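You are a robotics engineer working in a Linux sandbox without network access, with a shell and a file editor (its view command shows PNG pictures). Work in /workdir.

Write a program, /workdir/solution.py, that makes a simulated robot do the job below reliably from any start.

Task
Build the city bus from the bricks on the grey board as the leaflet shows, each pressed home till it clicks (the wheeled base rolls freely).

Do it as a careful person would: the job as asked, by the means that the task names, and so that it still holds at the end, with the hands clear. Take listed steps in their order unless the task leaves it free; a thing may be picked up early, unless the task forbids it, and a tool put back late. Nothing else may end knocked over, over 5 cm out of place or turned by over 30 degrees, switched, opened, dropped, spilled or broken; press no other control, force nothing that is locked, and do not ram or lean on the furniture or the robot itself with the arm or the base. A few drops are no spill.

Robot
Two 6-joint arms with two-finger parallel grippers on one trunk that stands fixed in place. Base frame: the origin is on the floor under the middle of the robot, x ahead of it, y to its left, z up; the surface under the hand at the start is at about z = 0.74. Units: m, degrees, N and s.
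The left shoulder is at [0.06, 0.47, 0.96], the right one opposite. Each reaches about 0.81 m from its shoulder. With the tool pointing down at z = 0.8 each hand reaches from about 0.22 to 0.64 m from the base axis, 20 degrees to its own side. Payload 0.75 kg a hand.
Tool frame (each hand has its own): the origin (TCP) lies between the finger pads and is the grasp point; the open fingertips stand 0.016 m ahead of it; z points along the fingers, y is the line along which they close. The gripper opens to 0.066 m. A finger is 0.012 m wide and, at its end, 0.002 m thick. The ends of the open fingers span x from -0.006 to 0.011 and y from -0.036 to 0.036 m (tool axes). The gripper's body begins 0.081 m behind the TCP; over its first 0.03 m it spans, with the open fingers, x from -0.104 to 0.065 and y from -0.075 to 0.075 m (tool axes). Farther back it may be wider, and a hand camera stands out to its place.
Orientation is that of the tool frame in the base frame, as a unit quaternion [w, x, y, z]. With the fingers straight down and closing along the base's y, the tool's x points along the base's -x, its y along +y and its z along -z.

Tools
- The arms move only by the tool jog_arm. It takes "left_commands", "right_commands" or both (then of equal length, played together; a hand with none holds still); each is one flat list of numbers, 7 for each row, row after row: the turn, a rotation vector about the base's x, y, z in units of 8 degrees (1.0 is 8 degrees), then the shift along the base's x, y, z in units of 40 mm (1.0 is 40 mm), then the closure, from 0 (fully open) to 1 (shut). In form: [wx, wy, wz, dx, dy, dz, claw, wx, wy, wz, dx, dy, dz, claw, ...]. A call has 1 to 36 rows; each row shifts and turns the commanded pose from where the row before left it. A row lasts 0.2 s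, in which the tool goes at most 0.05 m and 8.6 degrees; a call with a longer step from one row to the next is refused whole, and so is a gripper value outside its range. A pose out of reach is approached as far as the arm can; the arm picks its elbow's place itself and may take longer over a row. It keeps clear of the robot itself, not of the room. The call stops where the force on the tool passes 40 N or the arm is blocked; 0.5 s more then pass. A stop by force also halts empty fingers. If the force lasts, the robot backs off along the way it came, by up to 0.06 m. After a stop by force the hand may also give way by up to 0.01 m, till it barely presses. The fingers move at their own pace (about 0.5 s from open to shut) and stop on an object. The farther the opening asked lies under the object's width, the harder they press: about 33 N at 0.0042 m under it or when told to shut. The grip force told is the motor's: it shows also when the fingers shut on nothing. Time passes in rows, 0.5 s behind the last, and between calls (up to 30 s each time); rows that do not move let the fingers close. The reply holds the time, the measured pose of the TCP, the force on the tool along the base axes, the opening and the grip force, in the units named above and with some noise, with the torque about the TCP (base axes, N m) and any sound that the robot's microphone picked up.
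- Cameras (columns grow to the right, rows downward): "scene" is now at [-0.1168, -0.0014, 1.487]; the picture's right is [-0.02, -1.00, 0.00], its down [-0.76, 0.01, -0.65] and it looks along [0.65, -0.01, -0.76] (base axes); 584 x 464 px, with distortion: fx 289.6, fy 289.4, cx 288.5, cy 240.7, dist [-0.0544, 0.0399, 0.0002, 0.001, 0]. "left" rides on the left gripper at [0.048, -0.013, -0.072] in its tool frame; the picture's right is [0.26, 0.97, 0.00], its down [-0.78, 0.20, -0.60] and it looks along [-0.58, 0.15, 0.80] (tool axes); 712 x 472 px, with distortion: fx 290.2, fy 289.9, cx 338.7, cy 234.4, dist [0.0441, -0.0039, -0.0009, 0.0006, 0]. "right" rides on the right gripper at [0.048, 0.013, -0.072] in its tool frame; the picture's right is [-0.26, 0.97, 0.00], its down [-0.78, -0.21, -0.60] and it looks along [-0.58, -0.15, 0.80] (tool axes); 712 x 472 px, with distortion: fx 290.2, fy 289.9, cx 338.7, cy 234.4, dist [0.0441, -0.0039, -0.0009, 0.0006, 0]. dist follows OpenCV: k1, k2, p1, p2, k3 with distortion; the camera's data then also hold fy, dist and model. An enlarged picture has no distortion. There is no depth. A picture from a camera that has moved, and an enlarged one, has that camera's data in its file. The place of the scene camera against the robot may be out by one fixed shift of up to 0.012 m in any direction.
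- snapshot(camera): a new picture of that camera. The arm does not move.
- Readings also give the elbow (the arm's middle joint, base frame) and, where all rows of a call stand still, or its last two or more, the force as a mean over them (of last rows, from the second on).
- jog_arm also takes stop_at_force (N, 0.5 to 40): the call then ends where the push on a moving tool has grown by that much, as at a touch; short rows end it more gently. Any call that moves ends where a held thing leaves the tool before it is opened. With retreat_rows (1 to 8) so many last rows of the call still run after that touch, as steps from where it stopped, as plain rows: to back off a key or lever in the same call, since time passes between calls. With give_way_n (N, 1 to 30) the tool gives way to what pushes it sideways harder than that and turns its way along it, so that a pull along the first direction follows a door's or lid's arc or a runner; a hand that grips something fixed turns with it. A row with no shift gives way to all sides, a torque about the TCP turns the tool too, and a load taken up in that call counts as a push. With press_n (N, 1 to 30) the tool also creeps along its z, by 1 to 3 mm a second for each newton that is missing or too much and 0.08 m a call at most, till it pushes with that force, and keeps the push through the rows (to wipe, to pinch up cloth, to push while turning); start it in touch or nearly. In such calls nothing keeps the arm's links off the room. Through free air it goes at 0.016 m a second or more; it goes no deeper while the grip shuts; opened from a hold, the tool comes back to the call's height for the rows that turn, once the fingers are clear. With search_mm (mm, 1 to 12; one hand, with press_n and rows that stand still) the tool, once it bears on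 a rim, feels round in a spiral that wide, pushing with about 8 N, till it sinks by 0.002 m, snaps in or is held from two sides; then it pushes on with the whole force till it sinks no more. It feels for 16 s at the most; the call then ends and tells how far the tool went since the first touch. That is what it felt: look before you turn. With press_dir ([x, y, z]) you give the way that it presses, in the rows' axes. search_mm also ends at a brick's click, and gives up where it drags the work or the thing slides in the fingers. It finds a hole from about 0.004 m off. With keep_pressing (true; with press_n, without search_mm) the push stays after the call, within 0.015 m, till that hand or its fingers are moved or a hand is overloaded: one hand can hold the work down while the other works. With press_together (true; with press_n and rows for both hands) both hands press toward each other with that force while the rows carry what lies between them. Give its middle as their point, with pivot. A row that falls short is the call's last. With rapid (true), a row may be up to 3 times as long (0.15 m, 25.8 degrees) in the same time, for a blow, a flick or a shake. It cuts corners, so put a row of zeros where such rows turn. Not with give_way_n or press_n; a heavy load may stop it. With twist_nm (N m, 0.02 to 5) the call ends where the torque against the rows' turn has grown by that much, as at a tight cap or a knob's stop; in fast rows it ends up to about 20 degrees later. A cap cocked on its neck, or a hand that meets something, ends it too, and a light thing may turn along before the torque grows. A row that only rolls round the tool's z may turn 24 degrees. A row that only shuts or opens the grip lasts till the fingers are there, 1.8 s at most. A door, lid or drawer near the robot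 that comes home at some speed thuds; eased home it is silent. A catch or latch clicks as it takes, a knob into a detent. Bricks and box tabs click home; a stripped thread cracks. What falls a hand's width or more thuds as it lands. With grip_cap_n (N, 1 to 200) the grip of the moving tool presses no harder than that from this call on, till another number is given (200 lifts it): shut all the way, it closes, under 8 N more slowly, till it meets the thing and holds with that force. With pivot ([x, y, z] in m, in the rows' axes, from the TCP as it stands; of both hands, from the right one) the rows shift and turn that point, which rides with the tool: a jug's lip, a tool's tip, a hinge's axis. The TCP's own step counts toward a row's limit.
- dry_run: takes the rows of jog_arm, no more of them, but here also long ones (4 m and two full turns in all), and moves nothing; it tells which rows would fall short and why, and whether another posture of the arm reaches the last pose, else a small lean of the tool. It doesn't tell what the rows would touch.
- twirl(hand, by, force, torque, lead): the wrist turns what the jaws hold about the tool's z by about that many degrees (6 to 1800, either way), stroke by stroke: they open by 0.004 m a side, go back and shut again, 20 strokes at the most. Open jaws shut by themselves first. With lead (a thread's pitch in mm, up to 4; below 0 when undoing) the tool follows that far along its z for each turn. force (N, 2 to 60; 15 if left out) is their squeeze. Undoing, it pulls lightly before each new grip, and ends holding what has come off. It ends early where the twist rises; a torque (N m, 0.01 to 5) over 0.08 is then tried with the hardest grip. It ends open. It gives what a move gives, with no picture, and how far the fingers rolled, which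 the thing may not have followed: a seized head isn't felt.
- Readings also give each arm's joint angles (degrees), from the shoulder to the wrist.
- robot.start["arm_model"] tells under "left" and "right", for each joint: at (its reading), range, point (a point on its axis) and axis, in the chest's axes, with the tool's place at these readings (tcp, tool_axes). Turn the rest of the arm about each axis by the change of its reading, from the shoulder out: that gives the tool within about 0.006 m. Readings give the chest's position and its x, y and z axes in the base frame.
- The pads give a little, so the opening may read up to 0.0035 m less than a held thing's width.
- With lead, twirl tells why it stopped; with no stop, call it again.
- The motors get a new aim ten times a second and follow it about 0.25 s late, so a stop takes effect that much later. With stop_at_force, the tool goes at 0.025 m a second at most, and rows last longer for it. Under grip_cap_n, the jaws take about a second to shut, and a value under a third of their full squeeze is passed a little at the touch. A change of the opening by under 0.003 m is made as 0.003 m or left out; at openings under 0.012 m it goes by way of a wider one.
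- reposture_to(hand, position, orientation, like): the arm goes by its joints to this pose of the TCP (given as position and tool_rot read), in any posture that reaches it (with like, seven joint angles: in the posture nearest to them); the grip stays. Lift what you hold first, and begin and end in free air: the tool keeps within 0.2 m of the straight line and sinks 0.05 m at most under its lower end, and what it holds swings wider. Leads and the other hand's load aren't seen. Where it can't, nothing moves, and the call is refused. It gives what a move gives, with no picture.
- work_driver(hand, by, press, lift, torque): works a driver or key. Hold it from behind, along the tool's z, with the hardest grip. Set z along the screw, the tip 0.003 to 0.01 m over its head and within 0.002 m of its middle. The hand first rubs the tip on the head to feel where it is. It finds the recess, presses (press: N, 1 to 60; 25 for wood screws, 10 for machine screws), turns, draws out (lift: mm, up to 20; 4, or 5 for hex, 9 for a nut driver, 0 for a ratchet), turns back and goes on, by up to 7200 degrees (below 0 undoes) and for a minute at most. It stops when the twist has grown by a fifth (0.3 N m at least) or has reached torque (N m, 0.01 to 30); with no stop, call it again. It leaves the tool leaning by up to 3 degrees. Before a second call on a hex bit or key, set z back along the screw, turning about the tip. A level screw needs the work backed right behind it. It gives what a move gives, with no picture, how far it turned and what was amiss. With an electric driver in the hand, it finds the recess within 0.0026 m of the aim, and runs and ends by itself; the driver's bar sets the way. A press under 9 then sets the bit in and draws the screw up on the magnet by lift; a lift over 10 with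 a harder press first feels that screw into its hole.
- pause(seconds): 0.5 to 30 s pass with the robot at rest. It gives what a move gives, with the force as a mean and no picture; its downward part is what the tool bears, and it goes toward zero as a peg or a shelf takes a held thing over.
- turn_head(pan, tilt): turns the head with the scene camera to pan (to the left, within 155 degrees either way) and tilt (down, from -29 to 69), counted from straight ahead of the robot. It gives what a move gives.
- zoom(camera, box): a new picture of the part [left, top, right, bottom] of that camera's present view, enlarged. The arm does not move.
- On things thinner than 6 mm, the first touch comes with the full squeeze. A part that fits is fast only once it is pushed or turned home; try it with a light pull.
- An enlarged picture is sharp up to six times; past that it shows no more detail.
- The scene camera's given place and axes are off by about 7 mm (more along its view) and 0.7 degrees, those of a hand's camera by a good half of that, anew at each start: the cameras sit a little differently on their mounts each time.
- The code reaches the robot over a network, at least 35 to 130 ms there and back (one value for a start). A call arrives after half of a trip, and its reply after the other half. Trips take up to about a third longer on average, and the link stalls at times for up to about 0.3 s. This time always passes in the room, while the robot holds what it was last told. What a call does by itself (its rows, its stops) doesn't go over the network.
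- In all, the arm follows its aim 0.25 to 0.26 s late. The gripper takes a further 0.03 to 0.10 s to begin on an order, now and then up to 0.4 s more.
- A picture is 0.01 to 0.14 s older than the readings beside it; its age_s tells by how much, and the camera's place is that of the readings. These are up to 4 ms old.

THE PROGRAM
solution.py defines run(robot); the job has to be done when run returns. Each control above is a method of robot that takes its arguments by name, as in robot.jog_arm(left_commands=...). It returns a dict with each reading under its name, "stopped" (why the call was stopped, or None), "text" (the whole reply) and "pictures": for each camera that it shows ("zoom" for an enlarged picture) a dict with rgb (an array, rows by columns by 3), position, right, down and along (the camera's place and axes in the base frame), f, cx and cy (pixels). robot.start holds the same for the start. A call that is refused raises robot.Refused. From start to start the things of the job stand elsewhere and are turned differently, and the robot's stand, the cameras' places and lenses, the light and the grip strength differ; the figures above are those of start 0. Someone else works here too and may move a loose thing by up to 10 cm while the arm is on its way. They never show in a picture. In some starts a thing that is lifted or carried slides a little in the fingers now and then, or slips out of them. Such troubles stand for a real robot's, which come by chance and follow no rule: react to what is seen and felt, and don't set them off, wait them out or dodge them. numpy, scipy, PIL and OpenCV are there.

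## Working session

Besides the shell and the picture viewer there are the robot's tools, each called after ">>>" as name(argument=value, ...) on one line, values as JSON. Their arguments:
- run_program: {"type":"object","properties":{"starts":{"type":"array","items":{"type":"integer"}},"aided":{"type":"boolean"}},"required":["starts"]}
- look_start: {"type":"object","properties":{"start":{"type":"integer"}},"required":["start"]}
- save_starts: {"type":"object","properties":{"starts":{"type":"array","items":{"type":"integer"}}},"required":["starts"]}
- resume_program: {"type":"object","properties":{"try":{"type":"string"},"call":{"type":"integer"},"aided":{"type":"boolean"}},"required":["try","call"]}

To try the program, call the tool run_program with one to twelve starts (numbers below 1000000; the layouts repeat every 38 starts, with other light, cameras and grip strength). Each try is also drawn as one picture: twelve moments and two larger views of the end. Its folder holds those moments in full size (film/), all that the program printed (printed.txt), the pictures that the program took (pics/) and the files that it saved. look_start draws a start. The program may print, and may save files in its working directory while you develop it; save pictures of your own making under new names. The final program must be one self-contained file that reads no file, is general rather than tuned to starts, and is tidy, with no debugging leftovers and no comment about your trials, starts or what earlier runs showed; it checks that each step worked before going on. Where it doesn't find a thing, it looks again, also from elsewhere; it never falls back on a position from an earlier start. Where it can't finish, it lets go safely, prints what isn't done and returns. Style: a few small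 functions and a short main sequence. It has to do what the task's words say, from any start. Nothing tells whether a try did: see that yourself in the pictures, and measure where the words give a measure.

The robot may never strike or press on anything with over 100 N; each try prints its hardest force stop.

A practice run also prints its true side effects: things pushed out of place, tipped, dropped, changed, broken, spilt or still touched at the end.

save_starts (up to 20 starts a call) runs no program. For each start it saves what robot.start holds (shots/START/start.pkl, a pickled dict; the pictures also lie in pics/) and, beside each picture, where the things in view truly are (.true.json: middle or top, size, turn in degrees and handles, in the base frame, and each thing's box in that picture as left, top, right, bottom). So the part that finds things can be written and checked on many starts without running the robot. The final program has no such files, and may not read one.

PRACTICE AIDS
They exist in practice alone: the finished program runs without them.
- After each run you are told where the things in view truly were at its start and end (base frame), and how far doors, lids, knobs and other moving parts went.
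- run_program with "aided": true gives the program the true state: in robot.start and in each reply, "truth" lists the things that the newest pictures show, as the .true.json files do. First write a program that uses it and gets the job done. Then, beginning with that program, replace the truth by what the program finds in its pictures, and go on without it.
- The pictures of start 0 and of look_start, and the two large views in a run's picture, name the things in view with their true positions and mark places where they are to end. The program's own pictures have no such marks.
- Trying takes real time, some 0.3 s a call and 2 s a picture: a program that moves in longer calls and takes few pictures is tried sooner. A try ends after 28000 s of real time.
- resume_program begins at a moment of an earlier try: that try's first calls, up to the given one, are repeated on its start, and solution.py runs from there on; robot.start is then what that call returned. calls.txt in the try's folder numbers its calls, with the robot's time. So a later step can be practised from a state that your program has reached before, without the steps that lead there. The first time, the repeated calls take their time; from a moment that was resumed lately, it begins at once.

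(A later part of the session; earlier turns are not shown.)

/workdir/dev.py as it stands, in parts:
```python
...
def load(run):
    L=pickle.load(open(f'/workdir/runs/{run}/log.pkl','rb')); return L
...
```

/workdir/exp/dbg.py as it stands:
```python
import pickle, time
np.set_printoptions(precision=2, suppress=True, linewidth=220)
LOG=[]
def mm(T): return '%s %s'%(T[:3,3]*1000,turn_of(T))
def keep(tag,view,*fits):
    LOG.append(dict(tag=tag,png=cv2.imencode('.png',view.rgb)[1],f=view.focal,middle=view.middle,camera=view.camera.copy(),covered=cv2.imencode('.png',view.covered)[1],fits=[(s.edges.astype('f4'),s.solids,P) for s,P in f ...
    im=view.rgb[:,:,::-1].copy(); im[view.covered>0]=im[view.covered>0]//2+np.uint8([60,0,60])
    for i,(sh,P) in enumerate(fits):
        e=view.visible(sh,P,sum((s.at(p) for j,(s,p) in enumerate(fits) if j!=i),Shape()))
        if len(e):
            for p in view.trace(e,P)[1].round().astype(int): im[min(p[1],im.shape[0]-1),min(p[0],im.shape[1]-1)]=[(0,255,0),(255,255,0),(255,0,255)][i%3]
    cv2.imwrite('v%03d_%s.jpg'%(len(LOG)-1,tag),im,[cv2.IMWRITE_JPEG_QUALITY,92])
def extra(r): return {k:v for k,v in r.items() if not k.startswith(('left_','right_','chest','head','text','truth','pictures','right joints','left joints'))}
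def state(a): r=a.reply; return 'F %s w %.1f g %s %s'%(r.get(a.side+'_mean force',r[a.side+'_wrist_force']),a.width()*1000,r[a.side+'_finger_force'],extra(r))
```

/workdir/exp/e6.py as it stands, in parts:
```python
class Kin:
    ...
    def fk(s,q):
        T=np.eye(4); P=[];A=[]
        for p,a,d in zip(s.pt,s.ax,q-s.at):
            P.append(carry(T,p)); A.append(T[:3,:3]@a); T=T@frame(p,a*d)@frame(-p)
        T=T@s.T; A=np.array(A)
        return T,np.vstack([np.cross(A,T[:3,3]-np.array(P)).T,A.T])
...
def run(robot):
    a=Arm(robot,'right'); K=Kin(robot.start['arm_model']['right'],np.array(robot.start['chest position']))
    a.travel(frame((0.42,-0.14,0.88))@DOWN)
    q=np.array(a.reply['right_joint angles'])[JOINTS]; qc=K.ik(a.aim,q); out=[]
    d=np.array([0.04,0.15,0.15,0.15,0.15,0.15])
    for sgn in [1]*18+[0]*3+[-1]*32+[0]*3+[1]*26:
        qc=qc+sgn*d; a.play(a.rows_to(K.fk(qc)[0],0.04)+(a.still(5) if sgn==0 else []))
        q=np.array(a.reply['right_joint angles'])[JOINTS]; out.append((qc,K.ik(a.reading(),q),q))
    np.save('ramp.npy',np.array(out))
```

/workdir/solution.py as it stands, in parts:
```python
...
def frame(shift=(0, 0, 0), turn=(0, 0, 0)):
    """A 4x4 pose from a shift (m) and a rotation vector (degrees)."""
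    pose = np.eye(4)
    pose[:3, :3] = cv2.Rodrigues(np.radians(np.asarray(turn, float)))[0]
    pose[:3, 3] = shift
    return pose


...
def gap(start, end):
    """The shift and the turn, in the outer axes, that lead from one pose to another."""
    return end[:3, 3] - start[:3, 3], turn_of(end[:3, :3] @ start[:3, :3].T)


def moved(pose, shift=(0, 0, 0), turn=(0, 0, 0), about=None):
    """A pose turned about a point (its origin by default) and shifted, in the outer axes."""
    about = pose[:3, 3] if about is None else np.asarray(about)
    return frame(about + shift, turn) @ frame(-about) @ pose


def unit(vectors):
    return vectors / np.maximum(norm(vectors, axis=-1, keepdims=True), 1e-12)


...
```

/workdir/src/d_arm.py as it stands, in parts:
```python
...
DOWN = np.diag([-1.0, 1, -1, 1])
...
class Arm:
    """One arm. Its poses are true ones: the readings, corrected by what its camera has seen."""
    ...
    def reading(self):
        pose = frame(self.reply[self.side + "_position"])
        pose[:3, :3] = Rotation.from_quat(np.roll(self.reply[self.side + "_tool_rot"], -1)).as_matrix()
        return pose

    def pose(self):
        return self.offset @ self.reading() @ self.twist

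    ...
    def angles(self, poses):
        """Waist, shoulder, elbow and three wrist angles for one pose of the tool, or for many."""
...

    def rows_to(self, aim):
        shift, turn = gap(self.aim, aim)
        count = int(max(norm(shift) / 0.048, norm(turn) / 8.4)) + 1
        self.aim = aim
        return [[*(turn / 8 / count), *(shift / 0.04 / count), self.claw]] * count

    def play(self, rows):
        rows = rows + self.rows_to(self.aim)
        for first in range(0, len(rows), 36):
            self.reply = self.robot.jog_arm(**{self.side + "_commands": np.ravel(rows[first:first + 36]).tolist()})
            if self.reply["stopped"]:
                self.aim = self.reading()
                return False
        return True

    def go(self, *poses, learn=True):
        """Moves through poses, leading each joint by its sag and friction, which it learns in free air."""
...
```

View /workdir/tmp/a.png

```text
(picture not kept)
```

```bash
cd /workdir && sed -i 's/^STIFFNESS = .*/STIFFNESS = 300.0/' src/d_arm.py
cat > exp/e9.py <<'E'
def run(robot):
    a=Arm(robot,'right'); T=frame((0.42,-0.13,0.86),(0,0,120))@DOWN
    rad=unit((T[:3,3]-a.shoulder)*(1,1,0)); M=np.array([rad,np.cross(Z,rad),Z]); rng=np.random.default_rng(0)
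    a.go(moved(T,.05*Z)); a.go(T); A=a.aim
    def err(): return M@gap(a.aim,a.reading())[0]*1000
    def show(tag,E): E=np.array(E); print(tag,E.mean(0),E.std(0),' '.join('%.1f'%v for v in E[:,0]))
    def line(P,n):
        s,w=gap(a.aim,P); B=a.aim; return sum((a.rows_to(moved(B,s*k/n,w*k/n)) for k in range(1,n+1)),[])
    for tag,sd,n,wait in(('same',0,4,0),('vary',.001,4,0),('slow',.001,25,0),('wait',.001,4,12),('fast',.001,1,0)):
        E=[]
        for i in range(14):
            P=moved(A,rng.normal(0,sd,3)); a.play(line(moved(P,.024*Z),2)+line(P,n)+line(P,wait)); E.append(err())
        show(tag,E)
    for tag,n in(('tiny1',1),('tiny10',10)):
        E=[]
        for i in range(14): a.play(line(moved(a.aim,-.0001*Z),n)); E.append(err())
        show(tag,E)
    for tag,n in(('step1',1),('step10',10)):
        E=[]
        for i in range(14): a.play(line(moved(a.aim,.0015*rad),n)); E.append(err())
        show(tag,E)
E
cat src/*.py exp/dbg.py exp/e9.py > solution.py
```

```text
(no output)
```

>>> run_program(starts=[8], aided=true)

```text
start 8: the program ran to its end; ended at 338 s after 128 calls; force stops 0; side effects: none; picture: runs/011_start8/film.png
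truly, at the start (base frame, m): black wheeled base middle [0.527, -0.419, 0.764], turned -128.0 degrees; blue one-by-eight brick middle [0.303, -0.318, 0.758], turned -90.0 degrees; blue one-by-eight brick middle [0.458, 0.084, 0.758], turned 101.0 degrees; red two-by-four sloped brick middle [0.373, -0.286, 0.758], turned 43.0 degrees; yellow one-by-four window frame middle [0.374, -0.382, 0.767], turned 154.0 degrees; yellow one-by-four window frame middle [0.404, 0.034, 0.767], turned -71.0 degrees; white one-by-four window frame middle [0.331, 0.312, 0.761], turned 32.0 degrees; white one-by-four window frame middle [0.419, 0.295, 0.761], turned -65.0 degrees; red four-by-four building plate middle [0.498, 0.256, 0.751], turned -79.0 degrees; red four-by-four building plate middle [0.368, -0.518, 0.749], turned -86.0 degrees; yellow one-by-two brick middle [0.533, 0.121, 0.758], turned -75.0 degrees; building board middle [0.435, -0.12, 0.743], turned -90.0 degrees; toy wheel middle [0.535, -0.343, 0.76], turned to 0.0 degrees (shut 0.0, open 360.0); toy wheel middle [0.455, -0.446, 0.76], turned to 0.0 degrees (shut 0.0, open 360.0)
truly, at the end (base frame, m): black wheeled base middle [0.527, -0.419, 0.764], turned -128.0 degrees; blue one-by-eight brick middle [0.303, -0.318, 0.758], turned -90.0 degrees; blue one-by-eight brick middle [0.458, 0.084, 0.758], turned 101.0 degrees; red two-by-four sloped brick middle [0.373, -0.286, 0.758], turned 43.0 degrees; yellow one-by-four window frame middle [0.374, -0.382, 0.767], turned 154.0 degrees; yellow one-by-four window frame middle [0.404, 0.034, 0.767], turned -71.0 degrees; white one-by-four window frame middle [0.331, 0.312, 0.761], turned 32.0 degrees; white one-by-four window frame middle [0.419, 0.295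, 0.761], turned -65.0 degrees; red four-by-four building plate middle [0.498, 0.256, 0.751], turned -79.0 degrees; red four-by-four building plate middle [0.368, -0.518, 0.749], turned -86.0 degrees; yellow one-by-two brick middle [0.533, 0.121, 0.758], turned -75.0 degrees; building board middle [0.435, -0.12, 0.743], turned -90.0 degrees; toy wheel middle [0.535, -0.343, 0.76], turned to 0.0 degrees (shut 0.0, open 360.0); city bus leaflet middle [0.772, -0.181, 0.873], turned -83.0 degrees; toy wheel middle [0.455, -0.446, 0.76], turned to 0.0 degrees (shut 0.0, open 360.0)
truly, parts that move: toy wheel turns from 0 (shut) to 360 (open) degrees: 0 at the start, 0 to 0 on the way, 0 at the end; toy wheel turns from 0 (shut) to 360 (open) degrees: 0 at the start, 0 to 0 on the way, 0 at the end; toy wheel turns from 0 (shut) to 360 (open) degrees: 0 at the start, 0 to 0 on the way, 0 at the end
same [-1.81 -0.05  2.35] [0.39 0.05 0.55] -1.5 -1.5 -1.2 -1.8 -1.8 -2.4 -1.0 -2.3 -1.8 -2.0 -1.6 -2.2 -2.0 -2.1
vary [-1.84 -0.14  1.48] [0.41 0.84 1.17] -1.5 -1.5 -1.4 -2.0 -2.4 -1.7 -2.4 -1.7 -1.3 -2.2 -1.6 -1.6 -1.8 -2.6
slow [-1.41 -0.08 -5.04] [0.3  0.8  4.01] -1.0 -1.6 -1.6 -0.8 -1.0 -1.2 -1.3 -1.7 -1.7 -1.4 -1.4 -1.4 -1.6 -1.9
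wait [ -2.29   0.01 -12.37] [0.44 0.75 0.59] -2.2 -2.8 -1.9 -2.4 -2.7 -2.1 -2.4 -1.8 -2.6 -1.7 -2.0 -2.9 -3.0 -1.6
fast [ -2.44   0.3  -12.65] [0.71 1.03 1.33] -2.0 -1.4 -0.9 -2.4 -2.9 -3.0 -2.2 -2.3 -2.4 -2.3 -3.1 -2.5 -2.9 -3.9
tiny1 [ -3.74  -1.23 -14.39] [0.23 0.13 0.1 ] -3.9 -4.0 -4.0 -4.1 -4.0 -3.7 -3.7 -3.6 -3.6 -3.6 -3.6 -3.6 -3.7 -3.2
tiny10 [ -3.54  -0.73 -14.86] [0.15 0.1  0.21] -3.2 -3.2 -3.4 -3.5 -3.5 -3.5 -3.5 -3.6 -3.6 -3.6 -3.6 -3.7 -3.7 -3.7
step1 [ -4.7   -0.47 -13.52] [0.3  0.11 0.59] -5.2 -4.3 -4.7 -4.9 -4.6 -5.0 -4.3 -4.7 -4.7 -4.2 -4.7 -5.1 -4.9 -4.4
step10 [ -5.27  -0.41 -13.97] [0.38 0.1  0.25] -5.2 -4.9 -4.6 -5.2 -5.4 -4.7 -4.8 -5.2 -5.6 -5.7 -5.5 -5.6 -5.8 -5.5
```

```bash
cd /workdir
python - <<'E'
exec(open('dev.py').read()); exec(open('exp/e6.py').read())
for s in (0,3):
    st=pickle.load(open(f'shots/{s}/start.pkl','rb')); K=Kin(st['arm_model']['right'],np.array(st['chest position']))
    a=np.load(f'runs/008_start{s}/ramp.npy')[:53]
    e=np.array([gap(K.fk(r[0])[0],K.fk(r[2])[0])[1] for r in a]); n=np.array([gap(K.fk(r[1])[0],K.fk(r[2])[0])[1] for r in a]); print('reading noise',n.std(0))
    for k in range(3): print('xyz'[k],' '.join('%d'%round(v*100) for v in e[:,k]))
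    for j in (0,3,5): print(j,' '.join('%d'%round(v*10) for v in np.diff(a[:,2,j])))
E
```

```text
reading noise [0.06 0.06 0.07]
x 0 34 54 41 41 48 55 40 21 49 50 40 15 43 21 57 51 40 46 46 39 18 1 -35 -43 -53 -67 -82 -89 -90 -88 -110 -103 -110 -123 -130 -89 -87 -74 -87 -107 -107 -114 -134 -113 -120 -113 -99 -113 -120 -104 -106 -112
y 2 -55 -57 -49 -69 -56 -57 -77 -34 -56 -76 -90 -53 -75 -33 -49 -62 -77 -57 -57 -36 6 50 65 65 102 96 103 103 123 118 119 118 132 141 141 117 139 117 125 154 148 148 164 162 149 149 141 149 150 142 135 150
z 5 11 -4 9 16 1 10 -20 -4 5 21 -2 8 16 -8 -5 13 -20 -28 -28 -33 -39 -16 -20 -28 4 9 1 1 -25 5 0 -12 -25 -4 -13 -30 14 5 -14 -17 4 5 -15 -20 -16 -9 -21 -1 0 -22 8 -5
0 1 0 1 0 0 0 0 1 0 1 1 0 0 0 0 1 0 0 0 0 0 0 0 0 0 0 0 0 -1 0 0 0 -1 0 0 -1 -1 0 -1 -1 0 0 -1 -1 0 0 0 0 0 -1 0 0
3 0 3 1 0 3 2 -1 3 2 0 0 2 2 3 3 0 0 2 0 1 0 0 -3 -2 0 -3 -2 -2 0 -2 -3 -1 -1 -2 -2 0 0 -2 -2 -1 -2 -2 -2 0 -3 -1 -1 -2 -2 -1 -2 -1
5 2 2 1 1 2 0 5 0 0 1 5 0 0 3 0 1 5 0 0 0 -1 -4 0 0 -5 -1 0 -1 0 -4 0 0 -1 -3 0 -1 -7 0 0 -2 -3 -1 0 -2 -1 -2 0 -3 -1 0 -4 0
reading noise [0.06 0.06 0.06]
x 54 54 54 55 47 48 53 34 48 49 46 27 48 42 28 50 53 33 33 26 33 38 27 -15 -17 -40 -55 -36 -57 -68 -69 -73 -108 -54 -75 -81 -81 -115 -74 -80 -100 -66 -80 -79 -73 -92 -80 -85 -111 -83 -101 -52 -63
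y -44 -64 -57 -50 -50 -56 -85 -28 -36 -56 -78 -35 -49 -62 -27 -42 -71 -42 -42 -35 -29 -3 33 43 62 100 81 78 107 102 122 151 153 115 157 131 152 154 131 159 147 131 125 146 118 161 125 154 163 155 147 117 153
z -9 17 -4 5 -22 1 -23 -21 -12 4 -29 -23 -15 2 -12 -5 -28 -28 -28 -28 -32 -45 -22 -22 -39 -12 -12 -30 -52 -16 -24 10 -11 -18 -34 -5 -22 -23 -39 -6 -17 -33 1 -25 -10 -26 -2 -18 -24 -39 14 0 -26
0 1 0 1 0 0 2 0 0 0 1 0 0 1 0 0 1 0 0 0 0 0 0 0 0 -1 0 0 -1 0 0 0 -1 0 0 -1 -1 0 0 0 -1 0 0 -1 0 -1 0 0 0 -1 -1 0 -1
3 0 2 2 1 1 0 4 2 0 0 3 2 0 3 2 0 2 0 0 1 1 0 -4 0 -1 -4 0 -1 -3 0 0 -4 0 0 -4 0 -4 0 0 -4 0 -3 0 -3 0 -3 0 -3 0 -3 0 0
5 0 3 1 4 -1 6 0 0 0 6 0 0 1 2 0 5 1 0 0 0 -1 -4 0 0 -5 0 0 0 -4 -1 -5 1 -1 0 -4 -1 0 0 -5 0 0 -4 0 -2 -1 -3 0 0 -1 -7 0 0
```

```bash
cd /workdir && python - <<'E'
p='/workdir/src/d_arm.py'; s=open(p).read()
old=s[s.index("    def rows_to"):s.index("    def play")]
s=s.replace(old,'''    def rows_to(self, aim):
        shift, turn = gap(self.aim, aim)
        count = int(max(norm(shift) / 0.048, norm(turn) / 8.4)) + 1
        shift, turn = np.round(shift / count, 4), turn / count
        self.aim = moved(self.aim, count * shift, count * turn)
        return [[*(turn / 8), *(shift / 0.04), self.claw]] * count

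''')
open(p,'w').write(s)
E
cat > exp/e9.py <<'E'
def run(robot):
    a=Arm(robot,'right'); T=frame((0.42,-0.13,0.84),(0,0,120))@DOWN
    rad=unit((T[:3,3]-a.shoulder)*(1,1,0)); tan=np.cross(Z,rad); M=np.array([rad,tan,Z]); rng=np.random.default_rng(0)
    a.go(moved(T,.05*Z)); a.go(T)
    for tag,h,l in(('lean',.012,.9),('none',.012,0),('big',.016,1.8),('lean',.012,.9)):
        E=[]
        for i in range(18):
            P=moved(T,rng.normal(0,.001,3),rng.normal(0,.3,3)); fr=a.friction.copy(); sg=a.sag.copy()
            a.go(moved(P,h*Z,l*(tan-rad+Z)),P); E.append(np.r_[M@gap(P,a.pose())[0]*1000,gap(P,a.pose())[1]]); a.friction=fr
            if i>3: a.sag=sg
        E=np.array(E)[4:]; print(tag,E.mean(0),E.std(0),'sag',a.sag)
    for k in range(2):
        for i in range(6): a.go(frame((.35,-.47,1.0))@DOWN,moved(T,.1*Z,(0,0,-200)),moved(T,.05*Z))
        for i in range(5): a.go(moved(T,h*Z,l*(tan-rad+Z)),T)
        print('lag',a.angles(a.aim)-a.angles(a.pose()))
    P=moved(T,.06*Z); a.reply=robot.reposture_to(hand='right',position=P[:3,3].tolist(),orientation=np.roll(Rotation.from_matrix(P[:3,:3]).as_quat(),1).tolist(),like=a.reply['right_joint angles']); a.aim=P; print(extra(a.reply),gap(P,a.pose()))
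    for i in range(5): a.go(moved(T,h*Z,l*(tan-rad+Z)),T)
    print('lag',a.angles(a.aim)-a.angles(a.pose()))
E
cat src/*.py exp/dbg.py exp/e9.py > solution.py
```

```text
(no output)
```

>>> run_program(starts=[8], aided=true)

```text
start 8: the program ran to its end; ended at 413 s after 126 calls; force stops 0; side effects: none; picture: runs/012_start8/film.png
truly, at the start (base frame, m): black wheeled base middle [0.527, -0.419, 0.764], turned -128.0 degrees; blue one-by-eight brick middle [0.303, -0.318, 0.758], turned -90.0 degrees; blue one-by-eight brick middle [0.458, 0.084, 0.758], turned 101.0 degrees; red two-by-four sloped brick middle [0.373, -0.286, 0.758], turned 43.0 degrees; yellow one-by-four window frame middle [0.374, -0.382, 0.767], turned 154.0 degrees; yellow one-by-four window frame middle [0.404, 0.034, 0.767], turned -71.0 degrees; white one-by-four window frame middle [0.331, 0.312, 0.761], turned 32.0 degrees; white one-by-four window frame middle [0.419, 0.295, 0.761], turned -65.0 degrees; red four-by-four building plate middle [0.498, 0.256, 0.751], turned -79.0 degrees; red four-by-four building plate middle [0.368, -0.518, 0.749], turned -86.0 degrees; yellow one-by-two brick middle [0.533, 0.121, 0.758], turned -75.0 degrees; building board middle [0.435, -0.12, 0.743], turned -90.0 degrees; toy wheel middle [0.535, -0.343, 0.76], turned to 0.0 degrees (shut 0.0, open 360.0); toy wheel middle [0.455, -0.446, 0.76], turned to 0.0 degrees (shut 0.0, open 360.0)
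truly, at the end (base frame, m): black wheeled base middle [0.527, -0.419, 0.764], turned -128.0 degrees; blue one-by-eight brick middle [0.303, -0.318, 0.758], turned -90.0 degrees; blue one-by-eight brick middle [0.458, 0.084, 0.758], turned 101.0 degrees; red two-by-four sloped brick middle [0.373, -0.286, 0.758], turned 43.0 degrees; yellow one-by-four window frame middle [0.374, -0.382, 0.767], turned 154.0 degrees; yellow one-by-four window frame middle [0.404, 0.034, 0.767], turned -71.0 degrees; white one-by-four window frame middle [0.331, 0.312, 0.761], turned 32.0 degrees; white one-by-four window frame middle [0.419, 0.295, 0.761], turned -65.0 degrees; red four-by-four building plate middle [0.498, 0.256, 0.751], turned -79.0 degrees; red four-by-four building plate middle [0.368, -0.518, 0.749], turned -86.0 degrees; yellow one-by-two brick middle [0.533, 0.121, 0.758], turned -75.0 degrees; building board middle [0.435, -0.12, 0.743], turned -90.0 degrees; toy wheel middle [0.535, -0.343, 0.76], turned to 0.0 degrees (shut 0.0, open 360.0); toy wheel middle [0.455, -0.446, 0.76], turned to 0.0 degrees (shut 0.0, open 360.0); city bus leaflet middle [0.772, -0.181, 0.873], turned -83.0 degrees
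truly, parts that move: toy wheel turns from 0 (shut) to 360 (open) degrees: 0 at the start, 0 to 0 on the way, 0 at the end; toy wheel turns from 0 (shut) to 360 (open) degrees: 0 at the start, 0 to 0 on the way, 0 at the end; toy wheel turns from 0 (shut) to 360 (open) degrees: 0 at the start, 0 to 0 on the way, 0 at the end
lean [-0.02  0.24  0.39  0.03  0.12  0.04] [0.56 0.33 1.48 0.12 0.14 0.14] sag [ 0.3  -0.99  0.82 -0.91 -1.57  0.6 ]
none [ 0.82 -0.58  0.5   0.08 -0.14  0.02] [0.38 0.76 0.4  0.13 0.13 0.13] sag [ 0.3  -0.83  0.76 -0.91 -1.7   0.6 ]
big [ 0.02  0.38  1.27  0.04 -0.07  0.02] [0.61 0.36 1.8  0.19 0.18 0.11] sag [ 0.32 -1.34  1.   -0.86 -1.69  0.63]
lean [-0.19  0.03 -1.02  0.05 -0.04 -0.04] [0.59 0.41 1.26 0.07 0.13 0.11] sag [ 0.22 -1.02  1.12 -0.76 -1.96  0.55]
lag [ 0.09 -0.4   1.24 -0.5  -2.28  0.73]
lag [ 0.13 -0.41  1.11 -0.6  -2.15  1.33]
{'stopped': None, 't': 405.1} (array([-0.  , -0.  , -0.02]), array([-1.68,  1.9 ,  0.25]))
lag [-0.12 -0.56  0.22  0.12 -0.36  0.12]
```

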